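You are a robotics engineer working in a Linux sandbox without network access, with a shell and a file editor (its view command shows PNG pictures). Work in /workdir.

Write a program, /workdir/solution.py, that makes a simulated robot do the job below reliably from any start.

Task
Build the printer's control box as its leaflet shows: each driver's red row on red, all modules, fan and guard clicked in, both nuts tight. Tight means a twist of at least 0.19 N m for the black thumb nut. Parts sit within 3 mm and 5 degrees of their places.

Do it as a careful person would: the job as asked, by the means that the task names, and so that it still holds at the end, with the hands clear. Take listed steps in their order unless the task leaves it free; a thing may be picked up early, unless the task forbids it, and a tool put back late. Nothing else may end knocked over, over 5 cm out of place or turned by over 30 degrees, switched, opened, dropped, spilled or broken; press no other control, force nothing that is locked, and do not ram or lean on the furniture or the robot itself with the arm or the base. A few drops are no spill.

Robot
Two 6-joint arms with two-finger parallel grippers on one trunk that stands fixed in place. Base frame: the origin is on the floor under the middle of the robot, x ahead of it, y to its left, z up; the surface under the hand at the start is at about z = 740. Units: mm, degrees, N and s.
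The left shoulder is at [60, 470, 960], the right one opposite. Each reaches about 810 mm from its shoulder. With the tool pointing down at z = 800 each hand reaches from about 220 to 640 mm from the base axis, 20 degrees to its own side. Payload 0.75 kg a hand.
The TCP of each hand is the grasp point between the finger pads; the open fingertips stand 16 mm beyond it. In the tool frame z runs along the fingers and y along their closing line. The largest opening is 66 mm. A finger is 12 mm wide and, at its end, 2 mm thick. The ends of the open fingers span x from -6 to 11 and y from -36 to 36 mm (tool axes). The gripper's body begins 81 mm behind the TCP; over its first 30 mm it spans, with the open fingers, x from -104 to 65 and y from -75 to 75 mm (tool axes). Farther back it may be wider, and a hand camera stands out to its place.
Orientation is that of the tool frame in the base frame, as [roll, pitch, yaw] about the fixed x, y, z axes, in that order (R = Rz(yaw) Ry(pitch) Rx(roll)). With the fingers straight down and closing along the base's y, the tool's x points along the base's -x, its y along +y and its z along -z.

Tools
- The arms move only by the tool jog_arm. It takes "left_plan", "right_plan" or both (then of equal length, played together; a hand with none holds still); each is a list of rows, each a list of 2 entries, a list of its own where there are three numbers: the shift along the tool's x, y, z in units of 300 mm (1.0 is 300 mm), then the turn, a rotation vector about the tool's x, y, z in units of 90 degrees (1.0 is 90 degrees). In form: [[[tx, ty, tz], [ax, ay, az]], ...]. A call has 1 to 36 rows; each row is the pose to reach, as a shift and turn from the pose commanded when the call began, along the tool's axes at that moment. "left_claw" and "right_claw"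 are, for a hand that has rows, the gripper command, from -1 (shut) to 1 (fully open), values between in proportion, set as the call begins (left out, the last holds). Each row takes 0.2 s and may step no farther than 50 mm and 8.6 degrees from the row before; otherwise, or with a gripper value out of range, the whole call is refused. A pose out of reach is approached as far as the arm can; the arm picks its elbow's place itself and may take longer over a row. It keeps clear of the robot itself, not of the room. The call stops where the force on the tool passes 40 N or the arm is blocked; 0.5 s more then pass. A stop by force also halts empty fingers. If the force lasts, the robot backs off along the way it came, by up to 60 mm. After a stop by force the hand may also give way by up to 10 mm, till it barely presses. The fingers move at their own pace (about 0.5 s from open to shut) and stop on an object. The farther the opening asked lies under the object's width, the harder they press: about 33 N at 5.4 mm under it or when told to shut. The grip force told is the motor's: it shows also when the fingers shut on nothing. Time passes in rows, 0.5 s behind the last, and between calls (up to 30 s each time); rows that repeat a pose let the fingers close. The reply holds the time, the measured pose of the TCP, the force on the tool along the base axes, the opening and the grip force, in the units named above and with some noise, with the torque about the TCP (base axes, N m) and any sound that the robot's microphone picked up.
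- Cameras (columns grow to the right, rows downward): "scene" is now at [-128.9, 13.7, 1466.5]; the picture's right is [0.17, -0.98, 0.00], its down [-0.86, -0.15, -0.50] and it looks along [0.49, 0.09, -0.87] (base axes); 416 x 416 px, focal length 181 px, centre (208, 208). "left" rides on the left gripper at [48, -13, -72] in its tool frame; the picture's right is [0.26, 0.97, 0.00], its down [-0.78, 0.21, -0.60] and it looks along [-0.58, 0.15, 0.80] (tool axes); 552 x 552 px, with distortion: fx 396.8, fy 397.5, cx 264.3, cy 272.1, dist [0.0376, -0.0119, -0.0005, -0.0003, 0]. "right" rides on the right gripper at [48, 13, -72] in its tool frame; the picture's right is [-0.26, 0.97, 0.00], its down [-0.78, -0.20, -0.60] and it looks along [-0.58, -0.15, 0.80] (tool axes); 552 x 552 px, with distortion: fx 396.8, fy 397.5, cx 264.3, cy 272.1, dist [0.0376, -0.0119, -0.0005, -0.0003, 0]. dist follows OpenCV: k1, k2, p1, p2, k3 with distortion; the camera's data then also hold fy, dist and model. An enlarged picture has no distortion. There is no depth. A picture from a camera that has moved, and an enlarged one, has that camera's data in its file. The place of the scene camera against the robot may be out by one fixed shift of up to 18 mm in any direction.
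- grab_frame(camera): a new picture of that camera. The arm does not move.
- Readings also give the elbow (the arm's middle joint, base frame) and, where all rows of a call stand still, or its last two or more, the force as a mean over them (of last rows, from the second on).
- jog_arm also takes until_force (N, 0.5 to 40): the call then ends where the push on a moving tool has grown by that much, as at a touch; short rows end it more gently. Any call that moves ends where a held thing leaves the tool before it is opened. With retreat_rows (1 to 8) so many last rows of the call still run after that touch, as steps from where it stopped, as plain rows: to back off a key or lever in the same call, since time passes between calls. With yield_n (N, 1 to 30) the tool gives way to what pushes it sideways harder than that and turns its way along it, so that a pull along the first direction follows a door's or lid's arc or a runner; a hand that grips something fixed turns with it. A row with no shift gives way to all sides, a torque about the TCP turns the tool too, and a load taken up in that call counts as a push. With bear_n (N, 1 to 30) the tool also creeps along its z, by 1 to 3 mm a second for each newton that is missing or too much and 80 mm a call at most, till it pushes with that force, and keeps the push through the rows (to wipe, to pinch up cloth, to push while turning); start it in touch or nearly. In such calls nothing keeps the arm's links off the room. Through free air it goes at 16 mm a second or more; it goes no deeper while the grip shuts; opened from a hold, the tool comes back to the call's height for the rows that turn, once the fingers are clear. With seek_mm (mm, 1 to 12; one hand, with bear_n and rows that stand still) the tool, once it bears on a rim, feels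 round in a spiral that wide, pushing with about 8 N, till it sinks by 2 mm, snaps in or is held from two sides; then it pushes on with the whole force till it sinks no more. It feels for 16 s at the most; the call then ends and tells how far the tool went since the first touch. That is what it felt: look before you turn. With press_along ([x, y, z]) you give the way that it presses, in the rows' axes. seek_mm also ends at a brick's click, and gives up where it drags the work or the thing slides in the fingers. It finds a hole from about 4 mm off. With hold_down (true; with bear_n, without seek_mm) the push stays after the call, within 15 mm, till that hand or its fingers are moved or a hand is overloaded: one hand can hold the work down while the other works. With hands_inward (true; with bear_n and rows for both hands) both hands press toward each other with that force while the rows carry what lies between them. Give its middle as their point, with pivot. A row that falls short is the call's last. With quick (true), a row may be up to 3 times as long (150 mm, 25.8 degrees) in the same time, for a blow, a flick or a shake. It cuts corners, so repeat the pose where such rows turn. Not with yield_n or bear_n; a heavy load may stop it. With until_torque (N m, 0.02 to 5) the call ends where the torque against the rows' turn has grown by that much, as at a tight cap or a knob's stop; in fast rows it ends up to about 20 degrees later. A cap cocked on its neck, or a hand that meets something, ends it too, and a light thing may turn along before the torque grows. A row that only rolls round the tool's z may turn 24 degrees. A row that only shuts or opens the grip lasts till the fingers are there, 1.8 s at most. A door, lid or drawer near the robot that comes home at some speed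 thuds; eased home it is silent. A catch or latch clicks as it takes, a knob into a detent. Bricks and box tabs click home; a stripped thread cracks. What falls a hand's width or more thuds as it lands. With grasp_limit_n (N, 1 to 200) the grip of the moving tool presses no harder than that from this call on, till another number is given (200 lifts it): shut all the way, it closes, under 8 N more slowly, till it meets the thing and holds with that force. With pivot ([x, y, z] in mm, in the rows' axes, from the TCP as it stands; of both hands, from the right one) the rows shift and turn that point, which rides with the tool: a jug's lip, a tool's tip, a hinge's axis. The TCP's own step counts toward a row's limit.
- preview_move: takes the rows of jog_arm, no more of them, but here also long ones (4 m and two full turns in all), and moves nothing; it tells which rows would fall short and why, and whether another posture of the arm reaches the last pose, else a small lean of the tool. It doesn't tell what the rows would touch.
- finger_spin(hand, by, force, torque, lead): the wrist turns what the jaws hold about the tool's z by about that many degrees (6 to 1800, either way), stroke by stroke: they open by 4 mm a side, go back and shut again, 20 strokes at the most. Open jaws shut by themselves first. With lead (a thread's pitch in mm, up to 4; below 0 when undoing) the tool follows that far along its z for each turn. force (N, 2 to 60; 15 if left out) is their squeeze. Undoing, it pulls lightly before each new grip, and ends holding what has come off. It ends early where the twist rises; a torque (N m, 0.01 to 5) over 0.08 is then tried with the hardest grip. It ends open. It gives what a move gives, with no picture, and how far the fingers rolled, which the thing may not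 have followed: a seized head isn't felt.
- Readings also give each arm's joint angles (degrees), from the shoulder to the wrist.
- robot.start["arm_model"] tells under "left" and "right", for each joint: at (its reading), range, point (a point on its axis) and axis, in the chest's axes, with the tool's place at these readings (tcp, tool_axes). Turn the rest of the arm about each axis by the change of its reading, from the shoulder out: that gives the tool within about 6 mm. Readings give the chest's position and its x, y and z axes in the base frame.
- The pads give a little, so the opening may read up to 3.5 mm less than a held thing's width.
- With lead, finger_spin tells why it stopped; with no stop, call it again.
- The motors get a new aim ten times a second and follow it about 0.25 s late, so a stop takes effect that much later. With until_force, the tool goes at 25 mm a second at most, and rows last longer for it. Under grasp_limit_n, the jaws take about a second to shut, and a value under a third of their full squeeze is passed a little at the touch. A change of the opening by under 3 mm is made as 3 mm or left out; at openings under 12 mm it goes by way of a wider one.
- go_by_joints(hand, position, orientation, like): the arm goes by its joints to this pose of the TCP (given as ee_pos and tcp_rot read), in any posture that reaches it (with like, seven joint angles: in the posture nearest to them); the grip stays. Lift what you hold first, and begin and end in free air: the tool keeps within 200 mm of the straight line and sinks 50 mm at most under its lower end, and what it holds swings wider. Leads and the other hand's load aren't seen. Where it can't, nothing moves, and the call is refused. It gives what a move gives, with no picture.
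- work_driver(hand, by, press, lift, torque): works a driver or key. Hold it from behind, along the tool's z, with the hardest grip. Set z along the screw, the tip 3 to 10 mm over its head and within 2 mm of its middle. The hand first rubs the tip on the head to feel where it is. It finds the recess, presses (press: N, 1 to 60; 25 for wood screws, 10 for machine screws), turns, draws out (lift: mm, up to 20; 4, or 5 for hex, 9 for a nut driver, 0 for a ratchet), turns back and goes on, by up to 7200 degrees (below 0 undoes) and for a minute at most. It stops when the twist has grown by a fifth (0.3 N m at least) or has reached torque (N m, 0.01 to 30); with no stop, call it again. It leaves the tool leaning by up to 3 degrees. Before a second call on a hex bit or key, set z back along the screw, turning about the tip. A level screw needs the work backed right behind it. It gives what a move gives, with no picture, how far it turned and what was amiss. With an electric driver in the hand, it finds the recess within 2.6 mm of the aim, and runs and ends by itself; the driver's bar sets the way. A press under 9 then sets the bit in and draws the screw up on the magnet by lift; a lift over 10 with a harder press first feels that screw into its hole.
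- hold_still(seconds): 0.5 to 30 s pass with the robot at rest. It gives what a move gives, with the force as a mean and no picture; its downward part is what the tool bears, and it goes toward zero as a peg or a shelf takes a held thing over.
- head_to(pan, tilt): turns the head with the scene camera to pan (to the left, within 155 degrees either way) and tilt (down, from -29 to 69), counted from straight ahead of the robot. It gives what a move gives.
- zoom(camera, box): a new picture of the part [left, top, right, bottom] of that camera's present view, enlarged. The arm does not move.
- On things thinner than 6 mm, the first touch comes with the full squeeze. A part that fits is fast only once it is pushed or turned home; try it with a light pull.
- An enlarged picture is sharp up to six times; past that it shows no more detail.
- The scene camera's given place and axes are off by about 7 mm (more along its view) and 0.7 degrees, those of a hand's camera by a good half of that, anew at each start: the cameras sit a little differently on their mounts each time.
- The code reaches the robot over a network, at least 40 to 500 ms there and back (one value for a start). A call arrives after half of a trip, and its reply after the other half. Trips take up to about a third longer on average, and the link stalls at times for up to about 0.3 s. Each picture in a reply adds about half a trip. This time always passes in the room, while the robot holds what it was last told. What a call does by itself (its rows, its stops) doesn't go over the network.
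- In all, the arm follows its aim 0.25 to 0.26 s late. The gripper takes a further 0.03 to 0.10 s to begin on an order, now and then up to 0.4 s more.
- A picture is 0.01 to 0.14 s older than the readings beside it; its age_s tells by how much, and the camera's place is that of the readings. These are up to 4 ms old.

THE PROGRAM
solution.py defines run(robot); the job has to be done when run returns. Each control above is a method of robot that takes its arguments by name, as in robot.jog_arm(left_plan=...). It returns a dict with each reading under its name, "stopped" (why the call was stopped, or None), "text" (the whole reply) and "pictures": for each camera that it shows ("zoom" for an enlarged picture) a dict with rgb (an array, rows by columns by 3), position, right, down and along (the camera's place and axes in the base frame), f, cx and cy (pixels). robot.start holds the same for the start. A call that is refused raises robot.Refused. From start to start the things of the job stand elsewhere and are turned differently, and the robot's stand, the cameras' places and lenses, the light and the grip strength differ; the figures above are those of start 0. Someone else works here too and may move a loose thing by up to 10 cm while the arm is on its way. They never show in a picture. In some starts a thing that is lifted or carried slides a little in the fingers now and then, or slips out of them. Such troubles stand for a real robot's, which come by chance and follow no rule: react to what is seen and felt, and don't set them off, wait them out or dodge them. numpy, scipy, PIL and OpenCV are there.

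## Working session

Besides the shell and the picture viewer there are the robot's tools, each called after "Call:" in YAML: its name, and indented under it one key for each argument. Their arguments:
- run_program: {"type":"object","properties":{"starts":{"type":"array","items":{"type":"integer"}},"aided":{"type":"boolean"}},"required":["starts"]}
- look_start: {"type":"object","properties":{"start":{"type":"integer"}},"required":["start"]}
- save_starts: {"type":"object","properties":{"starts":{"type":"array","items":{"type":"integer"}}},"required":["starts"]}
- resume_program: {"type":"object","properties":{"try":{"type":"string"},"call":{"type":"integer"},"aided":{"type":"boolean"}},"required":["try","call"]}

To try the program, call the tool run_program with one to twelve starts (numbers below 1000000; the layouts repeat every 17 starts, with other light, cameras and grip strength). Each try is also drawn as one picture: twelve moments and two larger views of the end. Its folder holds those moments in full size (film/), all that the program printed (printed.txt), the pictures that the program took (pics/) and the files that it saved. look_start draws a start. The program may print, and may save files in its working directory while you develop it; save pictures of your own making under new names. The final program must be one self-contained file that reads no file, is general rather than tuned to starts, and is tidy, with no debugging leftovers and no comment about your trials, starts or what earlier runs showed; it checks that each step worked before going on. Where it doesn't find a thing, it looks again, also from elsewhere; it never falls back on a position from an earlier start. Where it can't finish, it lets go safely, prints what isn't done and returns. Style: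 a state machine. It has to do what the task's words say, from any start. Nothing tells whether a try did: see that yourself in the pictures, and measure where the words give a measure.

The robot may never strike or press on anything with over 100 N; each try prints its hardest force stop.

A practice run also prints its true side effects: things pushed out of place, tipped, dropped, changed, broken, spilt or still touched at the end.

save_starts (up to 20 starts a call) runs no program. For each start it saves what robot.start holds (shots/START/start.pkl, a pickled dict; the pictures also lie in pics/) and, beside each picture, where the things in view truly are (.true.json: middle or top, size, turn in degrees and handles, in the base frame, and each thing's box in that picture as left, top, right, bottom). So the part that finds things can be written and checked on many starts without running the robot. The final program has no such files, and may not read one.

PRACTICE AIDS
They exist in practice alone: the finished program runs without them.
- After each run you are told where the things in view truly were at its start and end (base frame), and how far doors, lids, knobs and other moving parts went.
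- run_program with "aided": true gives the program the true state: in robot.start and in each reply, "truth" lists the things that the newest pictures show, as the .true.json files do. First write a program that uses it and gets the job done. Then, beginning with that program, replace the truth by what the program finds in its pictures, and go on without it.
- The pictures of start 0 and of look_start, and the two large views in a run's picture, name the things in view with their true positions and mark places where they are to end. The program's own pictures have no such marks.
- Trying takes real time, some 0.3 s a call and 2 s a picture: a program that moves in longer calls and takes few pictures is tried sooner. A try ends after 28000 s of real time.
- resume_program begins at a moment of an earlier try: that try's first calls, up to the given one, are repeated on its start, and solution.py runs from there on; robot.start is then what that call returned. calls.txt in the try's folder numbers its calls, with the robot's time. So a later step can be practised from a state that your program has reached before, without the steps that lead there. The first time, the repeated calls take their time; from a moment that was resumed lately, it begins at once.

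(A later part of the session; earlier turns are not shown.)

```bash
cd /workdir; cat src/i_bench.py src/g_survey.py; cat x9.py L S sub.py vs.py
```

```text
# ---------------------------------------------------------------- the bench: what is where, and how to get there

CRUISE, SITE_X = TABLE + 110.0, 290.0
SQUARE, ROUND = range(0, 360, 90), range(0, 360, 15)
SEEN = 0.4


class Bench:

    def __init__(self, robot):
        self.robot = robot
        self.left, self.right = self.arms = [Arm(robot, 'left'), Arm(robot, 'right')]
        self.plate, self.holder = Thing('base plate', plate_shape()), Thing('module holder', holder_shape())
        self.strip, self.rest = Thing('sleeve strip', strip_shape(), range(0, 180, 15)), Thing('board rest', rest_shape())
        self.board = Part('main board', board_shape()).put(self.rest, shift(z=REST_TOP + BOARD_THICKNESS))
        self.board.hold_by(3, 22, 15.9, (0, 180), CAPACITOR).belongs(self.plate, (0, 0, BOARD_TOP), STUD_TOP - BOARD_TOP + BOARD_THICKNESS)
        self.modules = [Part(m.name, m.shape).put(self.holder, shift(*m.in_holder))
                        .hold_by(m.floor, m.shape.corners()[..., 2].max(), m.width, (0, 180))
                        .belongs(self.board, m.on_board, min(m.socket[2] - 1, 7)) for m in MODULES]
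        self.sleeves = [Part(f'{name} sleeve', sleeve_shape()).put(self.strip, shift(26 * side, 0, STRIP_TOP))
                        .hold_by(20, SLEEVE_LENGTH, 13.5, ROUND)
                        .belongs(self.board, (STUD_X * side, 0, 0), STUD_TOP - BOARD_TOP, ROUND)
                        for name, side in (('left', -1), ('right', 1))]
        self.hood = Part('hood', hood_shape()).hold_by(HOOD_ROOF + 1, COLLAR_TOP, 45.4, SQUARE)
        self.hood.belongs(self.plate, (0, 0, HOOD_FOOT), STUD_TOP - BOARD_TOP - SLEEVE_LENGTH)
        self.nuts = [Part(f'{name} nut', nut_shape(), [0]).hold_by(3, NUT_HEIGHT, 25.4, ROUND, tip=TIP * UP)
                     .belongs(self.hood, (STUD_X * side, 0, HOOD_ROOF), STUD_TOP - HOOD_FOOT - HOOD_ROOF, ROUND)
                     for name, side in (('left', -1), ('right', 1))]
        self.fan = Part('fan', fan_shape(), range(-135, -45, 15)).hold_by(10, FAN_HEIGHT, 40, SQUARE)
        self.fan.belongs(self.hood, (0, 0, HOOD_ROOF), COLLAR_TOP - HOOD_ROOF, SQUARE)
        self.guard = Part('fan guard', guard_shape(), range(-135, -45, 15)).hold_by(1.5, GUARD_HEIGHT, 45, SQUARE)
        self.guard.belongs(self.fan, (0, 0, FAN_HEIGHT - 7), 7, SQUARE)
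        self.parts = [self.board, *self.modules, *self.sleeves, self.hood, *self.nuts, self.fan, self.guard]
        self.things = [self.holder, self.plate, self.rest, self.strip, *self.parts]
        self.drift = np.eye(4)

    # ---- what is where

    def whole(self, thing, without=None):
        """The shape of a thing with all that it carries."""
        shape = Shape().add(thing.shape)
        for other in self.things:
            if other.base is thing and other is not without:
                shape.add(self.whole(other, without), other.local[:3, 3])
        return shape

    def scenery(self, without=None):
        """The shape and pose of each stack, leaving out one thing with all that it carries."""
        return [(self.whole(thing, without), thing.pose) for thing in self.things
                if thing.root is thing and thing is not without and thing.local is not None]

    def look(self, pic, thing, doubt):
        """Measure a thing that lies within doubt mm of where it is thought to be.  Tells whether it was seen."""
        spread = (doubt, doubt, 1.5, 0.5, 0.5, max(1, doubt / 4))
        T, share = locate(pic, [(self.whole(thing), thing.levelled())] + self.scenery(thing), doubt, spread)
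        if share > SEEN:
            thing.found_at(T)
        return share > SEEN

    def look_in_hand(self, pic, part):
        """Measure how the part lies in the fingers.  Tells whether it was seen."""
        tool = part.base.tool
        others = [(shape, inv(tool) @ T) for shape, T in self.scenery(part)]
        pic = pic.within(tool)
        T, share = locate(pic, [(part.shape, part.gripped)] + others, 2, (1.0, 0.5, 0.8, 0.7, 1.5, 1))
        if share < max(SEEN, 0.85 * part.likeness):
            slid = locate(pic, [(part.shape, part.local)] + others, 8, (5, 0.7, 5, 2, 8, 4))
            T, share = max((T, share), slid, key=lambda fit: fit[1])
        if share > SEEN:
            part.local, part.likeness = T, share
            if norm(between(part.gripped, T) / (1.5, 1.5, 1.5, 2, 2, 2)) > 1:
                part.gripped = T
        return share > SEEN

    def overview(self):
        data = self.robot.grab_frame(camera='scene')['pictures']['scene']
        whole = Picture(data, camera_pose(data))
        pics = []
        for x in (370, 640):
            for y in (370, 150, -50, -250):
                (u, v), = whole.project(np.eye(4), [(x, y, TABLE + 15)])
                half = 0.2 * whole.f
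                box = [int(u - half), int(v - half), int(u + half), int(v + half)]
                data = self.robot.zoom(camera='scene', box=box)['pictures']['zoom']
                pics.append(Picture(data, self.drift @ camera_pose(data)))
        return top_view(pics)

    def survey(self, things):
        """Find these things on the table with the head camera."""
        view = self.overview()
        for thing in things:
            thing.root.local = None
        for thing in things:
            for shape, T in self.scenery():
                for corners in shape.corners():
                    view.hide(T, corners, 1)
            thing.root.local = shift(z=TABLE)
            T, merit = search(view, self.whole(thing), [spin(yaw) @ thing.pose for yaw in thing.yaws])
            thing.found_at(T)

    def calibrate(self):
        """Learn how the cameras sit on the hands, and where the hands truly are for their readings."""
        sightings = []
        rough = {thing: thing.pose for thing in (self.board, self.holder, self.plate)}
        for arm, own in ((self.left, self.board), (self.right, self.holder)):
            shots = []
            for gap in (43, 23, 66):
                arm.claw(gap)
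                shots.append((arm.shot(), arm.gap))
            arm.mount, share = fit_mount(shots, MOUNTS[arm.name])
            views = ((own, 0, 0, 300), (own, -50, 0, 260), (own, 50, 10, 260), (own, 0, 30, 240), (own, -25, -10, 210),
                     (own, 70, 0, 220), (own, -70, 15, 280), (own, 25, 20, 200),
                     (self.plate, 0, 25, 300), (self.plate, 35, 10, 260), (self.plate, -35, 15, 240))
            for k, (thing, turn, tilt, distance) in enumerate(views):
                point = thing.pose[:3, 3]
                arm.move(arm.viewpoint(point, arm.bearing(point) + turn, tilt, distance))
                doubt = 45 if sum(s[0] is arm for s in sightings) < 3 or k == 8 else 10
                T, share = locate(arm.picture(), [(self.whole(thing), thing.pose)], doubt, (30, 30, 30, 4, 4, 4))
                if share > 0.35:
                    sightings.append((arm, arm.q, thing, inv(arm.tool) @ T))
                if k in (0, 2, 7, 10):
                    for seen, T in calibrate(self.arms, sightings).items():
                        seen.found_at(T)
            self.park(arm)
        self.drift = shift(*np.mean([thing.pose[:2, 3] - T[:2, 3] for thing, T in rough.items()], axis=0))
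        for thing in (self.hood, self.strip, self.fan, self.guard, *self.nuts):
            thing.found_at(self.drift @ thing.pose)

    # ---- moving about

    def travel(self, arm, *targets, claw=None):
        """Go to the first target at a height that clears everything, and on through the others."""
        hang = max([part.floor + 10 for part in self.parts if part.base is arm] + [0])
        ends = [raised(T, max(CRUISE + hang - apply(T, TIP)[2], 0)) for T in (arm.tool, targets[0])]
        arm.move(*ends, *targets, claw=claw)

    def park(self, arm):
        home = pose((220, 520 * arm.side, 1080), tool_axes(0))
        if norm(arm.miss(home, TIP)) > 60:
            self.travel(arm, home)

    def strain(self, arm, tool, hand, scenery):
        """How awkward a pose of the tool is, for the arm's reach and for the room round the hand."""
        stretch, turn = arm.stretch(tool), abs(wrap(yaw_of(tool @ pose(turn=tool_axes(0))) - arm.bearing(tool[:3, 3])))
        if stretch > REACH or turn > 125:
            return np.inf
        points = apply(tool, hand)
        room = points[:, 2] - TABLE
        for shape, T in scenery:
            if norm(T[:3, 3] - tool[:3, 3]) < 300:
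                room = np.minimum(room, shape.distance(apply(inv(T), points)))
        needed = 1 + 0.05 * np.linalg.norm(hand - TIP, axis=1)
        tight = (needed / np.maximum(room, 0.01)).max()
        return np.inf if tight > 2 else 0.25 * max(stretch - 560, 0) + 0.03 * turn + 10 * tight ** 2

    def plan(self, part, place, steepest=54):
        """The best arm, grip and turn with which to take the part and set it down at the place; or None."""
        best = (np.inf, None)
        scenery = self.scenery(part)
        for arm in self.arms:
            hand = hand_points(arm.mount, part.opening)
            for tilt in range(0, steepest + 1, 3):
                if 0.3 * tilt > best[0]:
                    break
                there = {}
                for heading in part.headings:
                    grip = part.grip(heading, tilt)
                    here = self.strain(arm, part.pose @ grip, hand, scenery) + 0.3 * tilt
                    for turn in place.turns if here < best[0] else ():
                        key = (heading + turn) % 360
                        if key not in there:
                            there[key] = self.strain(arm, place.pose @ spin(turn) @ grip, hand, scenery)
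                        if here + there[key] < best[0]:
                            best = (here + there[key], (arm, grip, turn))
        return best[1]

    def site(self):
        """Where the plate can be pulled to, nearly straight forward, so that both hands reach all of it."""
        start = self.plate.levelled()
        rim = lattice((-102, -74, 3), (102, 74, 3), 12)
        others = self.scenery(self.plate)

        def end(swerve):
            way = start[:3, :3] @ rot((0, 0, swerve)) @ (0, -1, 0)
            return shift(*way * (SITE_X - start[0, 3]) / way[0]) @ start

        def cost(swerve):
            steps = [nudged(start, between(start, end(swerve)) * share) @ spin(0.4 * swerve * share) for share in (0.2, 0.4, 0.6, 0.8, 1)]
            rooms = [min(shape.distance(apply(inv(there) @ T, rim)).min() for shape, there in others) for T in steps]
            return max(steps[-1][1, 3], 20) + 0.06 * swerve ** 2 + 2 * sum(max(18 - room, 0) ** 2 for room in rooms)

        return end(min(range(-15, 16, 3), key=cost))


# ---------------------------------------------------------------- the table as the head camera sees it

NEAR, FAR, RIGHT, LEFT = 190.0, 730.0, -350.0, 480.0


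def camera_pose(data):
    axes = np.column_stack([data['right'], data['down'], data['along']])
    return pose(data['position'], Rotation.from_matrix(axes).as_matrix())


def top_view(pics):
    """The pictures of one camera as a single one that looks straight down, with a pixel for each mm of table."""
    x, y, z = pics[0].at[:3, 3]
    size = 960
    data = {'f': z - TABLE, 'cx': LEFT + 60 - y, 'cy': FAR + 190 - x, 'rgb': np.zeros((size, size, 3), np.uint8)}
    at = pose((x, y, z), [[0, -1, 0], [-1, 0, 0], [0, 0, -1]])
    rows, columns = np.mgrid[:size, :size]
    ground = at[:3, 3] + data['f'] * Picture(data, at).rays(np.c_[columns.ravel(), rows.ravel()])
    total, count = np.zeros((size, size, 3), 'f4'), np.zeros((size, size, 1), 'f4')
    for pic in pics:
        where = pic.project(np.eye(4), ground).reshape(size, size, 2).astype('f4')
        weight = np.maximum(np.minimum(where - 1, pic.size - 2 - where).min(2, keepdims=True), 0) ** 2
        total += weight * cv2.remap(pic.rgb, where, None, cv2.INTER_CUBIC)
        count += weight
    view = Picture(dict(data, rgb=(total / (count + 1e-6)).astype(np.uint8)), at)
    view.clear = (count[..., 0] > 0).astype(np.uint8)
    return view


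def colour_match(pic, things):
    """How well the hue and the brightness of the first thing agree with the picture, from 0 to 1."""
    box = np.clip(pic.outline(*things[0]), 0, pic.size)
    pixels = np.stack(np.meshgrid(np.linspace(box[0], box[2], 30), np.linspace(box[1], box[3], 30)), 2).reshape(-1, 2)
    pixels = pixels[pic.shows(pixels)]
    _, colour, index = pic.trace(things, pixels)
    if (index == 0).sum() < 10:
        return 0.0
    seen = pic.rgb[pixels[:, 1].round().astype(int), pixels[:, 0].round().astype(int)]
    ratio = np.log(seen[index == 0].mean(0) + 20) - np.log(colour[index == 0].mean(0) + 20)
    return float(np.exp(-0.5 * (((ratio - ratio.mean()) ** 2).sum() / 0.3 ** 2 + (ratio.mean() + 0.25) ** 2 / 0.5 ** 2)))


def search(view, shape, attitudes):
    """The best place for the shape in the top view, in any of the attitudes (poses over the origin), and its merit."""
    level = (500, 500, 0.1, 0.1, 0.1, 30)
    found = []
    for x in np.linspace(NEAR, FAR, 5)[1::2]:
        for y in np.linspace(RIGHT, LEFT, 7)[1::2]:
            for attitude in attitudes:
                found.append(slide_match(view, [(shape, shift(x, y) @ attitude)], level, 140, detail=40))
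    best, tried = (None, 0.0), []
    for T, _ in sorted(found, key=lambda entry: -entry[1]):
        if len(tried) >= 6 or any(norm(between(T, other) / (15, 15, 1, 20, 20, 20)) < 1 for other in tried):
            continue
        tried.append(T)
        T, _ = slide_match(view, [(shape, T)], level, 15, np.arange(-9, 10, 3))
        T, share, _ = edge_fit([view], [(shape, T)], (T, (10, 10, 0.1, 0.1, 0.1, 10)), (4, 2))
        _, likeness = slide_match(view, [(shape, T)], level, 1)
        merit = (share * max(likeness, 0) * colour_match(view, [(shape, T)])) ** (1 / 3)
        if merit > best[1]:
            best = (T, merit)
    return best
def run(robot):
    job=load_state('/workdir/runs/%s/state_%d.pkl'%RESUME,Counting(robot))
    if 'PATCH' in globals(): PATCH(job)
    drive(job,getattr(job,job._next),globals().get('UNTIL'))
#!/bin/bash
# show the log of the last (or given) run, squeezed
d=$(ls -d runs/${1:-}* | tail -1); sed 's/  */ /g; s/\[ /[/g; s/ \]/]/g; s/\.\([] ]\)/\1/g' $d/log.txt
#!/bin/bash
# short summary of a run's log
./L $1 | awk '/^-- approach/{printf "\n%s |",substr($0,13)} /^-- back_off/{printf " BACK"} /^-- (recover|relocate|refind|search)/{printf " %s",toupper($2)} /TROUBLE/{printf " {%s}",$0} /close_in/{match($0,/miss \[[^]]*\]/); printf " %s m%s",$1,substr($0,RSTART+5,RLENGTH-5)} /^-- (lower|back_off)/{match(last,/proud \[[^]]*\]/); if(!w) printf " e%s",substr(last,RSTART+6,RLENGTH-6)} /proud/{last=$0; w=/wiggle|close_in/} /wiggle/{match($0,/proud \[[^]]*\]/); printf " w%s",substr($0,RSTART+6,RLENGTH-6)} /heard|stopped/{sub(/^ *<[0-9]+ [a-z_]+> /,""); printf " <%s>",substr($0,1,60); h=1} / bear /{if(h){match($0,/proud.*\] gap/); printf " %s",substr($0,RSTART+6,RLENGTH-10)}; h=0} / release doubt/{match($0,/share.*\]/); printf " => %s",substr($0,RSTART+6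,RLENGTH-6)} END{print ""}' | sed -E 's/(\.[0-9])[0-9]/\1/g; s/moved //'
def sub(p,a,b):
    p='/workdir/'+p; s=open(p).read(); assert s.count(a)==1,(p,s.count(a),a); open(p,'w').write(s.replace(a,b))
def cut(p,a,b,new):
    p='/workdir/'+p; s=open(p).read(); i=s.index(a); k=s.index(b,i) if b else len(s); open(p,'w').write(s[:i]+new+s[k:])
import sys,glob,cv2,numpy as np
run=sorted(glob.glob('/workdir/runs/%s*'%sys.argv[1]))[-1] if sys.argv[1]!='-' else sorted(glob.glob('/workdir/runs/*'))[-1]
cols,size=int(sys.argv[2]),int(sys.argv[3]); idx=[]
for a in sys.argv[4:]:
    idx+=list(range(int(a.split('-')[0]),int(a.split('-')[1])+1)) if '-' in a else [int(a)]
ims=[cv2.resize(cv2.imread('%s/v%03d.jpg'%(run,i)),(size,size),interpolation=cv2.INTER_AREA if size<552 else cv2.INTER_CUBIC) for i in idx if glob.glob('%s/v%03d.jpg'%(run,i))]
while len(ims)%cols: ims.append(ims[0]*0)
cv2.imwrite('/workdir/pics/m.png',np.vstack([np.hstack(ims[i:i+cols]) for i in range(0,len(ims),cols)]))
```

```bash
cd /workdir; cat src/a_geom.py src/c_models.py; cat src/e_fingers.py
```

```text
"""Builds the printer's control box, step by step as its leaflet shows.

Every part has a small 3-D model.  The head camera finds the parts roughly, the
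hand cameras fit the models' edges to measure them against the fingers, and the
arms close the remaining gap by looking and moving in turn.  Lengths are in mm
and angles in degrees.  A pose is a 4 x 4 matrix.  A part's own x runs to the
right and its y away from the builder, as in the leaflet.
"""
import copy

import cv2
import numpy as np
from scipy.optimize import least_squares
from scipy.spatial.transform import Rotation

TABLE = 740.0
UP = np.array([0.0, 0.0, 1.0])


# ---------------------------------------------------------------- geometry

def pose(position=(0, 0, 0), turn=None):
    T = np.eye(4)
    T[:3, 3] = position
    if turn is not None:
        T[:3, :3] = turn
    return T


def shift(x=0.0, y=0.0, z=0.0):
    return pose((x, y, z))


def rot(vector):
    return Rotation.from_rotvec(np.asarray(vector, float), degrees=True).as_matrix()


def rotvec(R):
    return Rotation.from_matrix(R[:3, :3]).as_rotvec(degrees=True)


def spin(angle):
    return pose(turn=rot((0, 0, angle)))


def flat(x, y, z, yaw):
    return pose((x, y, z), rot((0, 0, yaw)))


def inv(T):
    return pose(-T[:3, :3].T @ T[:3, 3], T[:3, :3].T)


def apply(T, points):
    return np.asarray(points, float) @ T[:3, :3].T + T[:3, 3]


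def yaw_of(T):
    return np.degrees(np.arctan2(T[1, 0] - T[0, 1], T[0, 0] + T[1, 1]))


def tilt_of(T):
    return np.degrees(np.arccos(np.clip(T[2, 2], -1, 1)))


def wrap(angle, period=360.0):
    return (angle + period / 2) % period - period / 2


def unit(v):
    v = np.asarray(v, float)
    return v / np.maximum(np.linalg.norm(v, axis=-1, keepdims=True), 1e-9)


def norm(v):
    return float(np.linalg.norm(v))


def nudged(T, step):
    """T shifted by step[:3] and turned about its origin by step[3:], in the outer axes."""
    return pose(T[:3, 3] + step[:3], rot(step[3:]) @ T[:3, :3])


def between(A, B):
    """The step for which nudged(A, step) is B."""
    return np.r_[B[:3, 3] - A[:3, 3], rotvec(B[:3, :3] @ A[:3, :3].T)]


# ---------------------------------------------------------------- the parts

WOOD, GREY, WHITE, STEEL = (160, 125, 88), (165, 160, 152), (220, 216, 208), (175, 178, 188)
RED, GREEN, BLUE, YELLOW = (200, 40, 42), (65, 160, 75), (35, 75, 165), (220, 170, 25)
ORANGE, PURPLE, TEAL, GOLD = (222, 115, 42), (105, 62, 160), (45, 125, 120), (205, 145, 35)
BLACK, HOLE, BRASS, LACQUER = (45, 45, 48), (30, 25, 20), (215, 175, 70), (65, 125, 90)

STUD_X, STUD_TOP = 80.0, 70.0
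PLATE_TOP, BOARD_TOP, BOARD_THICKNESS, REST_TOP = 6.0, 19.6, 1.6, 14.0
HOOD_FOOT, HOOD_ROOF, COLLAR_TOP = 8.0, 56.0, 64.0
HOLDER_TOP, STRIP_TOP = 8.0, 6.0
SLEEVE_LENGTH, NUT_HEIGHT, FAN_HEIGHT, GUARD_HEIGHT = 40.0, 14.0, 20.0, 9.6


def plate_shape():
    shape = Shape().box(0, 0, 204, 148, 0, PLATE_TOP, STEEL)
    for x in (-STUD_X, STUD_X):
        for y, width in ((-53, 6.8), (0, 12), (53, 6.8)):
            shape.disc(x, y, width, PLATE_TOP, BOARD_TOP - BOARD_THICKNESS, BRASS)
        shape.disc(x, 0, 5.6, BOARD_TOP - BOARD_THICKNESS, STUD_TOP - 1, (100, 98, 95))
        shape.disc(x, 0, 4.1, STUD_TOP - 1, STUD_TOP, WHITE)
    return shape


def hood_shape():
    shape = Shape().box(0, 0, 200, 144, 0, HOOD_ROOF, ORANGE).frame(0, 0, 45.4, 45.4, 2.3, HOOD_ROOF, COLLAR_TOP, ORANGE)
    for x, width in ((-STUD_X, 7.3), (0, 31.7), (STUD_X, 7.3)):
        shape.disc(x, 0, width, HOOD_ROOF, HOOD_ROOF + 0.02, HOLE)
    for k in range(-5, 6):
        shape.box(14 * k, -72, 2.7, 0.04, 17, 41, (60, 35, 15))
    return shape


def driver_shape():
    shape = Shape().box(0, 0, 17.5, 22.4, 2.47, 4.09, WHITE).box(0, 0, 11.96, 14.8, 4.09, 6.8, BLUE)
    for side, colour in ((-1, RED), (1, BLACK)):
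        shape.box(6.4 * side, 0, 4.3, 22.35, 0, 2.47, colour).box(7.46 * side, 0, 2.58, 22.1, 4.09, 4.29, colour)
    for x in (-5.4, -1.8, 1.8, 5.4):
        shape.box(x, 0, 1.17, 14.8, 6.8, 15.85, BLUE)
    return shape


def sink_shape():
    shape = Shape().box(0, 0, 21.96, 21.9, 0, 3, GOLD)
    for x in np.linspace(-10.39, 10.39, 7):
        shape.box(x, 0, 1.18, 21.9, 3, 14, GOLD)
    return shape


def terminal_shape():
    shape = Shape().box(0, 0, 20.74, 12.83, 0, 14.36, GREEN)
    for x in (-7.5, -2.5, 2.5, 7.5):
        shape.disc(x, 0.2, 3.58, 14.36, 14.38, STEEL).box(x, -6.415, 3.05, 0.04, 5.1, 9.17, HOLE)
    return shape


def fuse_shape(colour):
    return Shape().box(0, 0, 18.7, 4.65, 0, 10.93, colour).box(0, 0, 19.3, 5.9, 10.93, 12.43, colour)


def guard_shape():
    top, gap = GUARD_HEIGHT, (90, 75, 60)
    shape = Shape().box(0, 0, 45, 45, 0, top, WHITE).box(0, 0, 37, 37, top, top + 0.01, gap)
    for k, width in enumerate((34.5, 23.4, 12.3)):
        shape.disc(0, 0, width, top, top + 0.02 + 0.02 * k, WHITE).disc(0, 0, width - 4.4, top, top + 0.03 + 0.02 * k, gap)
    return shape.box(0, 0, 37, 2.2, top, top + 0.09, WHITE).box(0, 0, 2.2, 37, top, top + 0.09, WHITE)


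def fan_shape():
    top = FAN_HEIGHT
    return Shape().box(0, 0, 40, 40, 0, top, (50, 50, 54)).disc(0, 0, 37.5, top, top + 0.02, (20, 20, 20)).disc(0, 0, 16, top, top + 0.04, WHITE)


def sleeve_shape():
    return Shape().disc(0, 0, 13.5, 0, SLEEVE_LENGTH, TEAL).disc(0, 0, 6.7, SLEEVE_LENGTH, SLEEVE_LENGTH + 0.02, (15, 40, 38))


def nut_shape():
    top = NUT_HEIGHT
    return Shape().disc(0, 0, 25.4, 0, top, BLACK).disc(0, 0, 9.9, top, top + 0.02, (150, 105, 40)).disc(0, 0, 6.8, top, top + 0.04, HOLE)


class Module:
    """A plug-in module.  Its origin lies where its body meets the socket's rim."""

    def __init__(self, name, shape, slot, place, socket, colour, rest, floor, width):
        self.name, self.shape, self.socket, self.colour = name, shape, socket, colour
        self.in_holder = np.array([(slot % 4 - 1.5) * 40, (1 - slot // 4) * 46, rest])
        self.on_board = np.array([*place, socket[2]])
        self.floor, self.width = floor, width


DRIVER = driver_shape()
RADIO = Shape().box(0, 0, 24.46, 15.47, 0, 10.7, PURPLE).box(0, 0, 15.36, 11.7, 10.7, 10.72, WHITE)
MODULES = [Module(f'driver {k + 1}', DRIVER, slot, (29 * (k - 2), 42.1), (4.5, 22.6, 7.8), RED, 16.6, 5.3, 14.8)
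           for k, slot in enumerate((0, 1, 2, 3, 7))] + [
    Module('heater relay', Shape().box(0, 0, 18.62, 15.06, 0, 14.2, ORANGE), 6, (42, 0), (19.3, 15.35, 6.9), ORANGE, 15.57, 2, 15.1),
    Module('heat sink', sink_shape(), 5, (0, 0), (21.3, 21.3, 4.85), BLACK, 12.96, 2, 21.9),
    Module('radio module', RADIO, 4, (-42, 0), (23.3, 11.3, 6.85), PURPLE, 15.33, 1, 15.5),
    Module('yellow fuse', fuse_shape(YELLOW), 11, (61, -41.95), (19.9, 6.75, 8.85), YELLOW, 16.98, 2, 5.5),
    Module('red fuse', fuse_shape(RED), 10, (30, -41.95), (19.9, 6.75, 8.85), RED, 16.98, 2, 5.5),
    Module('left terminal block', terminal_shape(), 8, (-62, -41.95), (22.95, 13.3, 7.85), GREEN, 15.82, 2, 12.8),
    Module('right terminal block', terminal_shape(), 9, (-30, -41.95), (22.95, 13.3, 7.85), GREEN, 15.82, 2, 12.8)]
CAPACITOR = (1, -41.95)


def board_shape():
    """The main board; its origin lies in the middle of its upper face."""
    shape = Shape().box(0, 0, 180, 124, -BOARD_THICKNESS, 0, LACQUER)
    shape.disc(*CAPACITOR, 15.9, 0, 22.1, BLACK).disc(*CAPACITOR, 12.1, 22.1, 22.12, WHITE)
    for x in (-79.2, 79.2):
        shape.disc(x, 0, 12, 0, 0.02, (215, 200, 130)).disc(x, 0, 6.6, 0, 0.04, HOLE)
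    for module in MODULES:
        (x, y, top), (width, depth, _) = module.on_board, module.socket
        if module.shape is DRIVER:
            shape.frame(x - 6.4, y, width, depth, 1.45, 0, top, RED).frame(x + 6.4, y, width, depth, 1.45, 0, top, BLACK)
        else:
            shape.frame(x, y, width, depth, 2.3, 0, top, module.colour)
    return shape


def holder_shape():
    shape = Shape().box(0, 0, 166.7, 131.2, 0, HOLDER_TOP, GREY)
    for module in MODULES:
        x, y, top = module.in_holder
        for offset in (-6.4, 6.4) if module.shape is DRIVER else (0,):
            shape.box(x + offset, y, module.socket[0] + 0.7, module.socket[1] + 0.7, HOLDER_TOP, top, GREY)
    return shape


def strip_shape():
    return Shape().box(0, 0, 92.7, 33, 0, STRIP_TOP, GREY)


def rest_shape():
    """Room for the rest on which the main board waits."""
    return Shape().box(0, 0, 150, 110, 0, REST_TOP, WOOD, edges=False)


# ---------------------------------------------------------------- the fingers as their own camera sees them

MOUNTS = {'left': pose((48.2, -12.7, -73.9), rot((-31.16, -23.98, 72.44))),
          'right': pose((48.2, 13.3, -73.9), rot((-25.69, -33.37, 100.8)))}
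TIP_X, TIP_Z = 2.1, 16.0
# Corners of a finger in the tool frame, with y counted outward from its pad.
TIP_FRONT, TIP_BACK, TIP_OUTER = (7.03, -0.06, 16), (-2.85, 0, 16.4), (7.03, 2.44, 16)
SHANK_OUTER, SHANK_BACK = (15.17, 19.65, -24), (-17.21, 3.95, -24)
BLADE = np.array([TIP_FRONT, TIP_BACK, TIP_OUTER, (-2.85, 2.5, 16.4), (17, 4.5, -33), (17, 23.5, -33), (-28, 6.5, -54), (-28, 25, -54)])
KNUCKLE = np.array([(x, y, z) for x, z in ((17, -33), (29, -41), (35, -52), (34, -61), (-28, -54)) for y in (4.5 - (z + 33) / 12, 28)])


def finger(points, side, gap):
    return np.asarray(points, float) * (1, side, 1) + (0, side * gap / 2, 0)


def hide_fingers(pic, tool, gap):
    for side in (-1, 1):
        for piece in (BLADE, KNUCKLE):
            pic.hide(tool, finger(piece, side, gap), 2 + pic.f / 300)


def lattice(low, high, spacing):
    return np.stack(np.meshgrid(*(np.linspace(a, b, int((b - a) / spacing) + 2) for a, b in zip(low, high))), 3).reshape(-1, 3)


def hand_points(mount, gap):
    """Points all over the fingers, the camera and the gripper's body, in the tool frame."""
    share = np.r_[np.linspace(0, 0.5, 8), 0.65, 0.8, 1][:, None, None]
    blade = (BLADE[:4] + share * (BLADE[[4, 6, 5, 7]] - BLADE[:4])).reshape(-1, 3)
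    fingers = [finger(np.vstack([blade, KNUCKLE]), side, gap) for side in (-1, 1)]
    return np.vstack(fingers + [apply(mount, lattice((-22, -22, -20), (22, 22, 0), 14)), lattice((-104, -75, -111), (65, 75, -81), 31)])


def finger_edges(gap):
    """Points on the fingers' outlines, the outlines' directions, and the way into the finger."""
    points, ways, inward = [], [], []
    for side in (-1, 1):
        for a, b, count, way_in in ((TIP_FRONT, TIP_BACK, 8, (0, 1, -1)), (TIP_BACK, SHANK_BACK, 16, (1, 1, 0)),
                                    (TIP_OUTER, SHANK_OUTER, 16, (-1, -1, 0))):
            a, b = finger([a, b], side, gap)
            points += list(a + (b - a) * np.linspace(0.1, 0.9, count)[:, None])
            ways += [unit(b - a)] * count
            inward += [np.multiply(way_in, (1, side, 1))] * count
    return np.array(points), np.array(ways), np.array(inward)


def fit_mount(shots, nominal):
    """The camera's pose on the tool, from (picture data, opening) pairs; and the share of edges found."""
    pics = [(Picture(data, nominal), gap) for data, gap in shots]
    base = np.diag(1 / np.array([4, 4, 4, 0.4, 0.4, 0.4]) ** 2)
    brighter = unit((1, 0.1, -0.15))
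    to_camera = nominal[:3, 3]
    frame = start = pose(to_camera)
    for reach in (40, 24, 12, 5, 3):
        rows = []
        for pic, gap in pics:
            points, ways, inward = finger_edges(gap)
            points = points - to_camera
            pixels = pic.project(frame, points)
            across = unit(pic.project(frame, points + 0.1 * ways) - pixels)[:, ::-1] * (1, -1)
            across *= -np.sign(((pic.project(frame, points + 0.1 * inward) - pixels) * across).sum(1))[:, None]
            where, strength = edge_profiles(pic, pixels, across, np.tile(brighter, (len(pixels), 1)), reach)
            inner = cv2.remap(pic.tones[..., 0], (pixels[:, None] + (where[..., None] - 3) * across[:, None]).astype('f4'), None, cv2.INTER_LINEAR)
            rows.append((np.einsum('nk,nki->ni', across, pic.motion(frame, points)), where,
                         strength * pic.shows(pixels)[:, None] / (1 + (inner / 70) ** 4)))
        J, where, strength = (np.vstack(part) for part in zip(*rows))
        step = np.zeros(6)
        for width in np.geomspace(0.7 * reach, 1.0, 10):
            miss, weight = nearest_peaks(where, strength, J @ step, width)
            step += np.linalg.solve(J.T @ (J * weight[:, None]) + base, J.T @ (weight * miss) + base @ (between(frame, start) - step))
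        frame = nudged(frame, step)
    return start @ inv(frame) @ nominal, nearest_peaks(where, strength, J @ step, 1.5)[1].mean()
```

```bash
cd /workdir; cat src/b_shape.py src/d_vision.py
```

```text
# ---------------------------------------------------------------- solids

class Shape:
    """A rigid thing made of coloured boxes and upright cylinders."""

    def __init__(self):
        self.solids = []

    def box(self, x, y, width, depth, bottom, top, colour, edges=True):
        self.solids.append((x, y, (bottom + top) / 2, width / 2, depth / 2, (top - bottom) / 2, 0, edges, *colour))
        return self

    def disc(self, x, y, diameter, bottom, top, colour, edges=True):
        self.solids.append((x, y, (bottom + top) / 2, diameter / 2, diameter / 2, (top - bottom) / 2, 1, edges, *colour))
        return self

    def frame(self, x, y, width, depth, wall, bottom, top, colour):
        for side in (-1, 1):
            self.box(x + side * (width - wall) / 2, y, wall, depth, bottom, top, colour)
            self.box(x, y + side * (depth - wall) / 2, width - 2 * wall, wall, bottom, top, colour)
        return self

    def add(self, other, offset=(0, 0, 0)):
        self.solids += [(*np.add(s[:3], offset), *s[3:]) for s in other.solids]
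        return self

    def corners(self):
        """The eight corners of the box round each solid."""
        S = np.array(self.solids)
        return S[:, None, :3] + S[:, None, 3:6] * (2 * np.indices((2, 2, 2)).reshape(3, -1).T - 1)

    def distance(self, points):
        """How far each point lies from the nearest solid."""
        S = np.array(self.solids, 'f4')
        offset = np.abs(points.astype('f4')[:, None] - S[:, :3])
        outside = np.maximum(offset - S[:, 3:6], 0) ** 2
        radial = np.maximum(np.hypot(offset[..., 0], offset[..., 1]) - S[:, 3], 0) ** 2
        return np.sqrt((np.where(S[:, 6] > 0, radial, outside[..., 0] + outside[..., 1]) + outside[..., 2]).min(1))

    def cast(self, origin, rays):
        """Nearest hit of each ray: its distance in ray lengths, and the colour seen there."""
        S = np.array(self.solids)
        depth = np.full(len(rays), np.inf)
        colour = np.zeros((len(rays), 3))
        rays = np.where(np.abs(rays) < 1e-9, 1e-9, rays)
        length = np.linalg.norm(rays, axis=1)
        to_middle = S[:, :3] - origin
        reach = np.sqrt(np.maximum((to_middle ** 2).sum(1) - (S[:, 3:6] ** 2).sum(1), 0))
        inside = reach == 0
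        along = to_middle.astype('f4') @ (rays / length[:, None]).T.astype('f4')
        k, n = np.nonzero((along > reach[:, None] - 0.01) | inside[:, None])
        o, d, half = -to_middle[k], rays[n], S[k, 3:6]
        near = (-np.sign(d) * half - o) / d
        far = (np.sign(d) * half - o) / d
        round_ = np.nonzero(S[k, 6])[0]
        if len(round_):
            a = (d[round_, :2] ** 2).sum(1)
            b = (d[round_, :2] * o[round_, :2]).sum(1)
            root = b * b - a * ((o[round_, :2] ** 2).sum(1) - half[round_, 0] ** 2)
            gap = np.where(root > 0, np.sqrt(np.abs(root)), -1e9)
            near[round_, 0] = near[round_, 1] = (-b - gap) / a
            far[round_, 0] = far[round_, 1] = (-b + gap) / a
        enter = np.maximum(np.maximum(near[:, 0], near[:, 1]), near[:, 2])
        leave = np.minimum(np.minimum(far[:, 0], far[:, 1]), far[:, 2])
        hit = np.nonzero((enter < leave) & (enter > 0))[0]
        hit = hit[np.argsort(-enter[hit], kind='stable')]
        shade = np.where(near[hit, 2] >= enter[hit], 1.0, np.where(near[hit, 0] >= enter[hit], 0.62, 0.58))
        depth[n[hit]] = enter[hit]
        colour[n[hit]] = S[k[hit], 8:] * shade[:, None]
        return depth, colour

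    def edge_points(self, origin, spacing):
        """Points on the edges that face origin, with their directions; spacing is an angle in radians."""
        S = np.array(self.solids)
        S = S[S[:, 7] > 0]
        starts, ends = [], []
        B = S[S[:, 6] == 0]
        for axis in range(3):
            i, j = (axis + 1) % 3, (axis + 2) % 3
            for si in (-1, 1):
                for sj in (-1, 1):
                    corner = np.zeros(3)
                    corner[[axis, i, j]] = -1, si, sj
                    a = B[:, :3] + B[:, 3:6] * corner
                    facing = (si * (origin[i] - a[:, i]) > 0) | (sj * (origin[j] - a[:, j]) > 0)
                    if i == 2 or j == 2:
                        facing &= (B[:, 5] > 0.05) | (corner[2] > 0)
                    corner[axis] = 1
                    starts.append(a[facing])
                    ends.append((B[:, :3] + B[:, 3:6] * corner)[facing])
        points, ways = [], []
        for x, y, z, radius, _, height in S[S[:, 6] == 1, :6]:
            toward = origin[:2] - (x, y)
            count = int(np.clip(6.3 * radius / (spacing * norm(origin - (x, y, z))), 8, 120))
            angle = np.arange(count) * 2 * np.pi / count
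            ring = np.c_[np.cos(angle), np.sin(angle), np.zeros(count)]
            for level in (z + height, z - height)[:1 + (height > 0.05)]:
                points.append((x, y, level) + radius * ring)
                ways.append(np.cross(UP, ring))
            if norm(toward) > 1.05 * radius:
                for side in (-1, 1):
                    a = np.arctan2(toward[1], toward[0]) + side * np.arccos(radius / norm(toward))
                    rim = np.array([[x + radius * np.cos(a), y + radius * np.sin(a), z]])
                    starts.append(rim - height * UP)
                    ends.append(rim + height * UP)
        a, b = np.vstack(starts), np.vstack(ends)
        seen = np.linalg.norm(unit(a - origin) - unit(b - origin), axis=1)
        count = np.minimum((seen / spacing + 0.35).astype(int), 150)
        index = np.repeat(np.arange(len(a)), count)
        share = (np.arange(len(index)) - np.repeat(np.cumsum(count) - count, count) + 0.5) / count[index]
        points.append(a[index] + (b - a)[index] * share[:, None])
        ways.append(unit(b - a)[index])
        return np.vstack(points), np.vstack(ways)


# ---------------------------------------------------------------- fitting models to pictures

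TONES = np.array([[0.33, 0.33, 0.33], [0.7, -0.7, 0.0], [-0.35, -0.35, 0.7]], 'f4').T


class Picture:
    """A picture without distortion, from a camera at the pose `at`."""

    def __init__(self, data, at):
        self.f, self.centre, self.at = data['f'], np.array([data['cx'], data['cy']]) - 0.5, at
        self.rgb = data['rgb']
        self.size = self.rgb.shape[0]
        self.tones = self.rgb.astype('f4') @ TONES
        self.clear = np.ones(self.rgb.shape[:2], np.uint8)
        self.reliefs = {}

    def within(self, frame):
        """The same picture for poses that are given in this frame."""
        other = copy.copy(self)
        other.at = inv(frame) @ self.at
        return other

    def project(self, T, points):
        X = apply(inv(self.at) @ T, points)
        return X[:, :2] / np.maximum(X[:, 2:], 1.0) * self.f + self.centre

    def rays(self, pixels):
        return np.c_[(pixels - self.centre) / self.f, np.ones(len(pixels))] @ self.at[:3, :3].T

    def shows(self, pixels, margin=3):
        inside = ((pixels > margin) & (pixels < self.size - 1 - margin)).all(1)
        cell = np.clip(pixels, 0, self.size - 1).astype(int)
        return inside & (self.clear[cell[:, 1], cell[:, 0]] > 0)

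    def trace(self, things, pixels):
        """Depth, colour and index of the thing (a shape with its pose) that each pixel should show."""
        rays = self.rays(pixels)
        depth, colour = np.full(len(rays), np.inf), np.tile(np.array(WOOD, float), (len(rays), 1))
        index = np.full(len(rays), -1)
        for k, (shape, T) in enumerate(things):
            d, c = shape.cast(apply(inv(T), self.at[:3, 3]), rays @ T[:3, :3])
            nearer = d < depth
            depth[nearer], colour[nearer], index[nearer] = d[nearer], c[nearer], k
        return depth, colour, index

    def motion(self, T, points):
        """How the points' pixels move with a step of T (see nudged): an N x 2 x 6 array."""
        arm = points @ T[:3, :3].T
        X = (arm + T[:3, 3] - self.at[:3, 3]) @ self.at[:3, :3]
        lens = np.zeros((len(X), 2, 3))
        lens[:, 0, 0] = lens[:, 1, 1] = 1
        lens[:, :, 2] = -X[:, :2] / X[:, 2:]
        lens = lens @ self.at[:3, :3].T * (self.f / X[:, 2])[:, None, None]
        return np.concatenate([lens, np.cross(arm[:, None], lens) * np.pi / 180], axis=2)

    def outline(self, shape, T):
        """The box (left, top, right, bottom) that holds the shape's image."""
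        pixels = self.project(T, shape.corners().reshape(-1, 3))
        return np.r_[pixels.min(0), pixels.max(0)]

    def hide(self, T, points, margin):
        """Leave out the convex patch that the points span, and margin pixels round it."""
        hull = cv2.convexHull(np.clip(self.project(T, points), -20000, 20000).astype(np.int32))
        cv2.fillConvexPoly(self.clear, hull, 0)
        cv2.polylines(self.clear, [hull], True, 0, 2 * int(margin) + 1)
        self.reliefs = {}

    def relief(self, factor, width):
        if (factor, width) not in self.reliefs:
            size = self.size // factor
            crop = slice(0, size * factor)
            tones = cv2.resize(self.tones[crop, crop], (size, size), interpolation=cv2.INTER_AREA)
            clear = cv2.resize(self.clear[crop, crop] * 255, (size, size), interpolation=cv2.INTER_AREA) > 250
            self.reliefs[factor, width] = relief(tones, clear, width)
        return self.reliefs[factor, width]


def relief(tones, clear, width):
    """Local contrast, levelled so that no bright spot outweighs the rest."""
    weight = clear.astype('f4')[..., None]
    tones = tones * weight

    def mean(sigma):
        return cv2.GaussianBlur(tones, (0, 0), sigma) / (cv2.GaussianBlur(weight, (0, 0), sigma)[..., None] + 1e-3)

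    detail = (mean(0.8) - mean(width)) * weight
    return detail / np.sqrt((detail ** 2).sum(2, keepdims=True) + 12.0 ** 2)


def sketch(pic, things, factor, width, beyond=0):
    """The relief that the first thing should give in the shrunk picture, with its corner and 3-D points."""
    shape, T = things[0]
    size = pic.size // factor
    box = (pic.outline(shape, T) / factor + (-6, -6, 7, 7)).astype(int)
    left, top, right, bottom = np.clip(box, -beyond, size + beyond)
    if right - left < 14 or bottom - top < 14:
        return None
    rows, columns = np.mgrid[top:bottom, left:right]
    pixels = (np.c_[columns.ravel(), rows.ravel()] + 0.5) * factor - 0.5
    depth, colour, index = pic.trace(things, pixels)
    own = (index == 0).reshape(rows.shape)
    if own.sum() < 30:
        return None
    points = apply(inv(T), pic.at[:3, 3] + pic.rays(pixels) * np.where(index == 0, depth, 0)[:, None])
    near = cv2.dilate(own.astype(np.uint8), np.ones((9, 9), np.uint8))
    tones = colour.astype('f4').reshape(*rows.shape, 3) @ TONES
    return relief(tones, np.ones_like(own), width) * near[..., None], np.array([left, top]), points.reshape(*rows.shape, 3), own


def solve_points(pic, T, points, pixels, prior, noise):
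    """The pose near the prior (pose, spreads) that lays the points on the pixels."""
    for scale in (6, 3, 1.5, 1, 1):
        miss = pixels - pic.project(T, points)
        weight = 1 / (1 + (miss ** 2).sum(1) / (scale * noise) ** 2) / noise ** 2
        J = pic.motion(T, points)
        stiffness = np.diag(1 / np.asarray(prior[1], float) ** 2)
        T = nudged(T, np.linalg.solve(np.einsum('nki,n,nkj->ij', J, weight, J) + stiffness,
                                      np.einsum('nki,n,nk->i', J, weight, miss) + stiffness @ between(T, prior[0])))
    return T


def slide_match(pic, things, spread, reach, turns=(0,), sizes=(1,), detail=100):
    """Slide the first thing's sketch over the picture, by up to reach pixels.  Gives its pose and the likeness."""
    shape, T = things[0]
    box = pic.outline(shape, T)
    factor = int(np.clip(round(max(box[2:] - box[:2]) / detail), 1, 4))
    steps = int(min(reach, pic.size) / factor) + 1
    drawn = sketch(pic, things, factor, 4.0, min(steps, 40))
    if drawn is None:
        return T, 0.0
    pattern, corner, points, own = drawn
    seen = pic.relief(factor, 4.0)
    pad = steps + 41
    seen = cv2.copyMakeBorder(seen, pad, pad, pad, pad, cv2.BORDER_CONSTANT)
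    height, width = own.shape
    left, top = corner + pad - steps
    window = seen[top:top + height + 2 * steps, left:left + width + 2 * steps]
    best = (-1.0, None)
    for turn in turns:
        for size in sizes:
            warp = cv2.getRotationMatrix2D((width / 2, height / 2), turn, size)
            warped = cv2.warpAffine(pattern, warp, (width, height))
            _, score, _, where = cv2.minMaxLoc(cv2.matchTemplate(window, warped, cv2.TM_CCORR))
            score /= np.sqrt((warped ** 2).sum() * (pattern ** 2).sum()) + 1e-6
            if score > best[0]:
                warp[:, 2] += corner + where - steps
                best = (score, warp)
    rows, columns = np.nonzero(own)
    some = np.linspace(0, len(rows) - 1, 40).astype(int)
    pixels = (np.c_[columns[some], rows[some], np.ones(40)] @ best[1].T + 0.5) * factor - 0.5
    chosen = points[rows[some], columns[some]]
    start = nudged(T, np.r_[np.diff(pic.rays(np.array([pic.project(T, chosen).mean(0), pixels.mean(0)])), axis=0)[0]
                            * (inv(pic.at) @ T)[2, 3], 0, 0, 0])
    return solve_points(pic, start, chosen, pixels, (T, spread), 4.0 * factor), best[0]


def patch_match(pic, things, prior, factor, steps=5):
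    """Refine the first thing's pose by sliding small patches of its sketch."""
    T = things[0][1]
    drawn = sketch(pic, things, factor, 3.0)
    if drawn is None:
        return T
    pattern, corner, points, own = drawn
    seen = cv2.copyMakeBorder(pic.relief(factor, 3.0), steps, steps, steps, steps, cv2.BORDER_CONSTANT)
    half = 10
    marks, pixels = [], []
    strength = cv2.cornerMinEigenVal(np.abs(pattern).sum(2) + pattern[..., 0] + pattern[..., 1], 9) * own
    for _ in range(60):
        _, peak, _, (column, row) = cv2.minMaxLoc(strength)
        if peak < 1e-3:
            break
        cv2.circle(strength, (column, row), 8, 0, -1)
        top, left = max(row - half, 0), max(column - half, 0)
        patch = pattern[top:row + half + 1, left:column + half + 1]
        y, x = top + corner[1], left + corner[0]
        window = seen[y:y + patch.shape[0] + 2 * steps, x:x + patch.shape[1] + 2 * steps]
        _, score, _, where = cv2.minMaxLoc(cv2.matchTemplate(window, patch, cv2.TM_CCORR_NORMED))
        if score > 0.45:
            marks.append(points[row, column])
            pixels.append((corner + (column, row) + where - steps + 0.5) * factor - 0.5)
    if len(marks) < 4:
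        return T
    return solve_points(pic, T, np.array(marks), np.array(pixels), prior, 0.8 * factor)


def visible_edges(pic, things, spacing):
    """The first thing's visible edge points, their normals in the picture, and the change of tone across them."""
    shape, T = things[0]
    points, ways = shape.edge_points(apply(inv(T), pic.at[:3, 3]), spacing / pic.f)
    pixels = pic.project(T, points)
    keep = np.nonzero(pic.shows(pixels))[0]
    depth = pic.trace(things, pixels[keep])[0]
    keep = keep[depth > apply(inv(pic.at) @ T, points[keep])[:, 2] - 0.15]
    across = unit(pic.project(T, points[keep] + 0.1 * ways[keep]) - pixels[keep])[:, ::-1] * (1, -1)
    colour = pic.trace(things, np.vstack([pixels[keep] + 1.2 * across, pixels[keep] - 1.2 * across]))[1]
    change = (colour[:len(keep)] - colour[len(keep):]) @ TONES
    marked = np.linalg.norm(change, axis=1) > 12
    return points[keep[marked]], across[marked], unit(change[marked]), keep[marked]


def edge_profiles(pic, pixels, across, change, reach):
    """Along each normal, the peaks of the expected change of tone: their offsets and strengths (0 to 1)."""
    offsets = np.arange(-reach - 1.0, reach + 1.01, 0.5)
    line = pixels[:, None] + offsets[:, None] * across[:, None]
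    tones = 0
    for side in (-1.5, 0, 1.5):
        where = (line + side * across[:, None, ::-1] * (1, -1)).astype('f4')
        tones = tones + cv2.remap(pic.tones, where, None, cv2.INTER_CUBIC, borderMode=cv2.BORDER_REPLICATE) / 3
    slope = (tones[:, 3:] - tones[:, :-3]) / 1.5
    rise = np.einsum('nkc,nc->nk', slope, change)
    size = np.linalg.norm(slope, axis=2) + 1e-6
    value = np.maximum(rise, 0) * np.sqrt(np.clip(rise / size, 0, 1))
    before, here, after = value[:, :-2], value[:, 1:-1], value[:, 2:]
    peak = (here > before) & (here >= after)
    where = offsets[1:-4] + 0.75 + 0.25 * (after - before) / np.maximum(2 * here - before - after, 1e-6) * peak
    return where, peak * here ** 2 / (here ** 2 + 5.0 ** 2)


def nearest_peaks(where, strength, expected, width):
    pick = np.argmax(strength * np.exp(-0.5 * ((where - expected[:, None]) / width) ** 2), axis=1)
    rows = np.arange(len(pick))
    miss = where[rows, pick] - expected
    return miss, strength[rows, pick] / (1 + (miss / width) ** 2) ** 2


def edge_fit(pics, things, prior, reaches=(6, 3)):
    """Fit the first thing's edges.  Gives its pose, the share of edges found and the pose's stiffness."""
    shape, T = things[0]
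    base = np.diag(1 / np.asarray(prior[1], float) ** 2)
    stiffness, share = base, 0.0
    for reach in reaches:
        rows = []
        for pic in pics:
            box = np.clip(pic.outline(shape, T), 0, pic.size)
            spacing = np.clip(max(box[2:] - box[:2]) / 50, 3, 8)
            points, across, change, _ = visible_edges(pic, [(shape, T)] + list(things[1:]), spacing)
            if len(points):
                rows.append((np.einsum('nk,nki->ni', across, pic.motion(T, points)),
                             *edge_profiles(pic, pic.project(T, points), across, change, reach)))
        if sum(len(row[0]) for row in rows) < 12:
            return T, 0.0, base
        J, where, strength = (np.vstack(part) for part in zip(*rows))
        step, trust = np.zeros(6), min(1.0, 150 / len(J))
        for width in np.geomspace(0.6 * reach, 0.8, 6):
            miss, weight = nearest_peaks(where, strength, J @ step, width)
            stiffness = J.T @ (J * weight[:, None]) * trust + base
            step += np.linalg.solve(stiffness, J.T @ (weight * miss) * trust + base @ (between(T, prior[0]) - step))
        miss, weight = nearest_peaks(where, strength, J @ step, 1.5)
        T, share = nudged(T, step), weight.mean()
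    return T, share, stiffness


def locate(pic, things, doubt, spread):
    """Fit the first thing, which may lie doubt mm from its given pose.  Gives its pose and the share of edges found."""
    shape, T = things[0]
    prior, others = (T, spread), list(things[1:])
    reach = doubt * pic.f / norm(T[:3, 3] - pic.at[:3, 3])
    if reach > 14:
        turn = min(2 * spread[5], 9)
        T, _ = slide_match(pic, things, spread, reach, (-turn, -turn / 2, 0, turn / 2, turn), (0.94, 1, 1.06))
    if reach > 5:
        box = np.clip(pic.outline(shape, T), 0, pic.size)
        factor = int(np.clip(max(box[2:] - box[:2]) / 130, 1, 3))
        for factor in (factor, max(factor - 1, 1 + (factor > 1))):
            T = patch_match(pic, [(shape, T)] + others, prior, factor)
    return edge_fit([pic], [(shape, T)] + others, prior)[:2]
```

```bash
cd /workdir; ls runs | tail -5; grep "== state" runs/049_start4/log.txt | tail -3; ./B 049 735
```

```text
045_start4
046_start4
047_start4
048_start4
049_start4
== state screw at call 644
== state choose at call 735
```

Call:
resume_program:
  try: "049_start4"
  call: 735

```text
start 4: the program crashed; ended at 1697 s after 181 calls; force stops 1, the hardest at 40 N; side effects: none; picture: runs/050_start4/film.png
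truly, at the start (base frame, mm): steel base plate middle [455.0, 71.0, 775.0], turned -95.0 degrees; main board middle [421.0, 303.0, 766.0], turned -89.0 degrees; vented hood middle [665.0, 334.0, 772.0], turned -72.0 degrees; motor driver middle [518.0, -133.0, 761.0], turned -100.0 degrees; motor driver middle [512.0, -172.0, 761.0], turned -100.0 degrees; motor driver middle [505.0, -212.0, 761.0], turned -100.0 degrees; motor driver middle [498.0, -251.0, 761.0], turned -100.0 degrees; motor driver middle [453.0, -243.0, 761.0], turned -100.0 degrees; radio module middle [473.0, -125.0, 757.0], turned -100.0 degrees; heat sink middle [466.0, -164.0, 758.0], turned -100.0 degrees; heater relay middle [459.0, -204.0, 759.0], turned -100.0 degrees; terminal block middle [428.0, -117.0, 759.0], turned -100.0 degrees; terminal block middle [421.0, -156.0, 759.0], turned -100.0 degrees; red blade fuse middle [414.0, -196.0, 760.0], turned -100.0 degrees; yellow blade fuse middle [407.0, -235.0, 760.0], turned -100.0 degrees; cooling fan middle [639.0, 115.0, 750.0], turned -114.0 degrees
truly, at the end (base frame, mm): steel base plate middle [296.0, 75.0, 775.0], turned -99.0 degrees; vented hood middle [296.0, 75.0, 780.0], turned -98.0 degrees; cooling fan middle [296.0, 75.0, 814.0], turned 172.0 degrees; fan guard middle [597.0, 30.0, 745.0], turned -88.0 degrees; black thumb nut middle [285.0, -4.0, 810.0], turned 127.0 degrees; black thumb nut middle [308.0, 154.0, 810.0], turned 112.0 degrees; peg strip middle [602.0, -63.0, 750.0], turned -72.0 degrees; control box leaflet middle [800.0, -20.0, 873.0], turned -94.0 degrees; module holder middle [462.0, -182.0, 748.0], turned -99.0 degrees; board rest middle [421.0, 302.0, 747.0], turned -89.0 degrees; poppy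 pane middle [434.0, -430.0, 792.0], turned -90.0 degrees; poppy pane middle [470.0, -430.0, 792.0], turned -90.0 degrees; poppy pane middle [506.0, -430.0, 792.0], turned -90.0 degrees; lantern base middle [485.0, -590.0, 760.0], turned -90.0 degrees; panel rack middle [485.0, -430.0, 750.0], turned -90.0 degrees; poppy pane middle [537.0, -430.0, 792.0], turned -90.0 degrees
Traceback (most recent call last):
  File "solution.py", line 1591, in run
    drive(job,getattr(job,job._next),globals().get('UNTIL'))
    ~~~~~^^^^^^^^^^^^^^^^^^^^^^^^^^^^^^^^^^^^^^^^^^^^^^^^^^^
  File "solution.py", line 1585, in drive
    state=state()
  File "solution.py", line 1350, in grasp
    arm.claw(0)
    ~~~~~~~~^^^
  File "solution.py", line 1546, in g
    try: return f(s,*a,**k)
                ~^^^^^^^^^^
  File "solution.py", line 839, in claw
    self.jog([self.aim] * 2, gap)
    ~~~~~~~~^^^^^^^^^^^^^^^^^^^^^
  File "solution.py", line 836, in jog
    self.send([[(step[:3, 3] / 300).tolist(), (rotvec(step) / 90).tolist()] for step in steps], self.aim @ steps[-1], **options)
    ~~~~~~~~~^^^^^^^^^^^^^^^^^^^^^^^^^^^^^^^^^^^^^^^^^^^^^^^^^^^^^^^^^^^^^^^^^^^^^^^^^^^^^^^^^^^^^^^^^^^^^^^^^^^^^^^^^^^^^^^^^^^
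  File "solution.py", line 823, in send
    raise Trouble(f'the {self.name} arm was {stopped}')
<run_path>.Trouble: the left arm was stopped in row 1 (left hand): the force on the tool passed its limit at 40 N (the readings are from after the stop); the commanded pose is now the measured one
```

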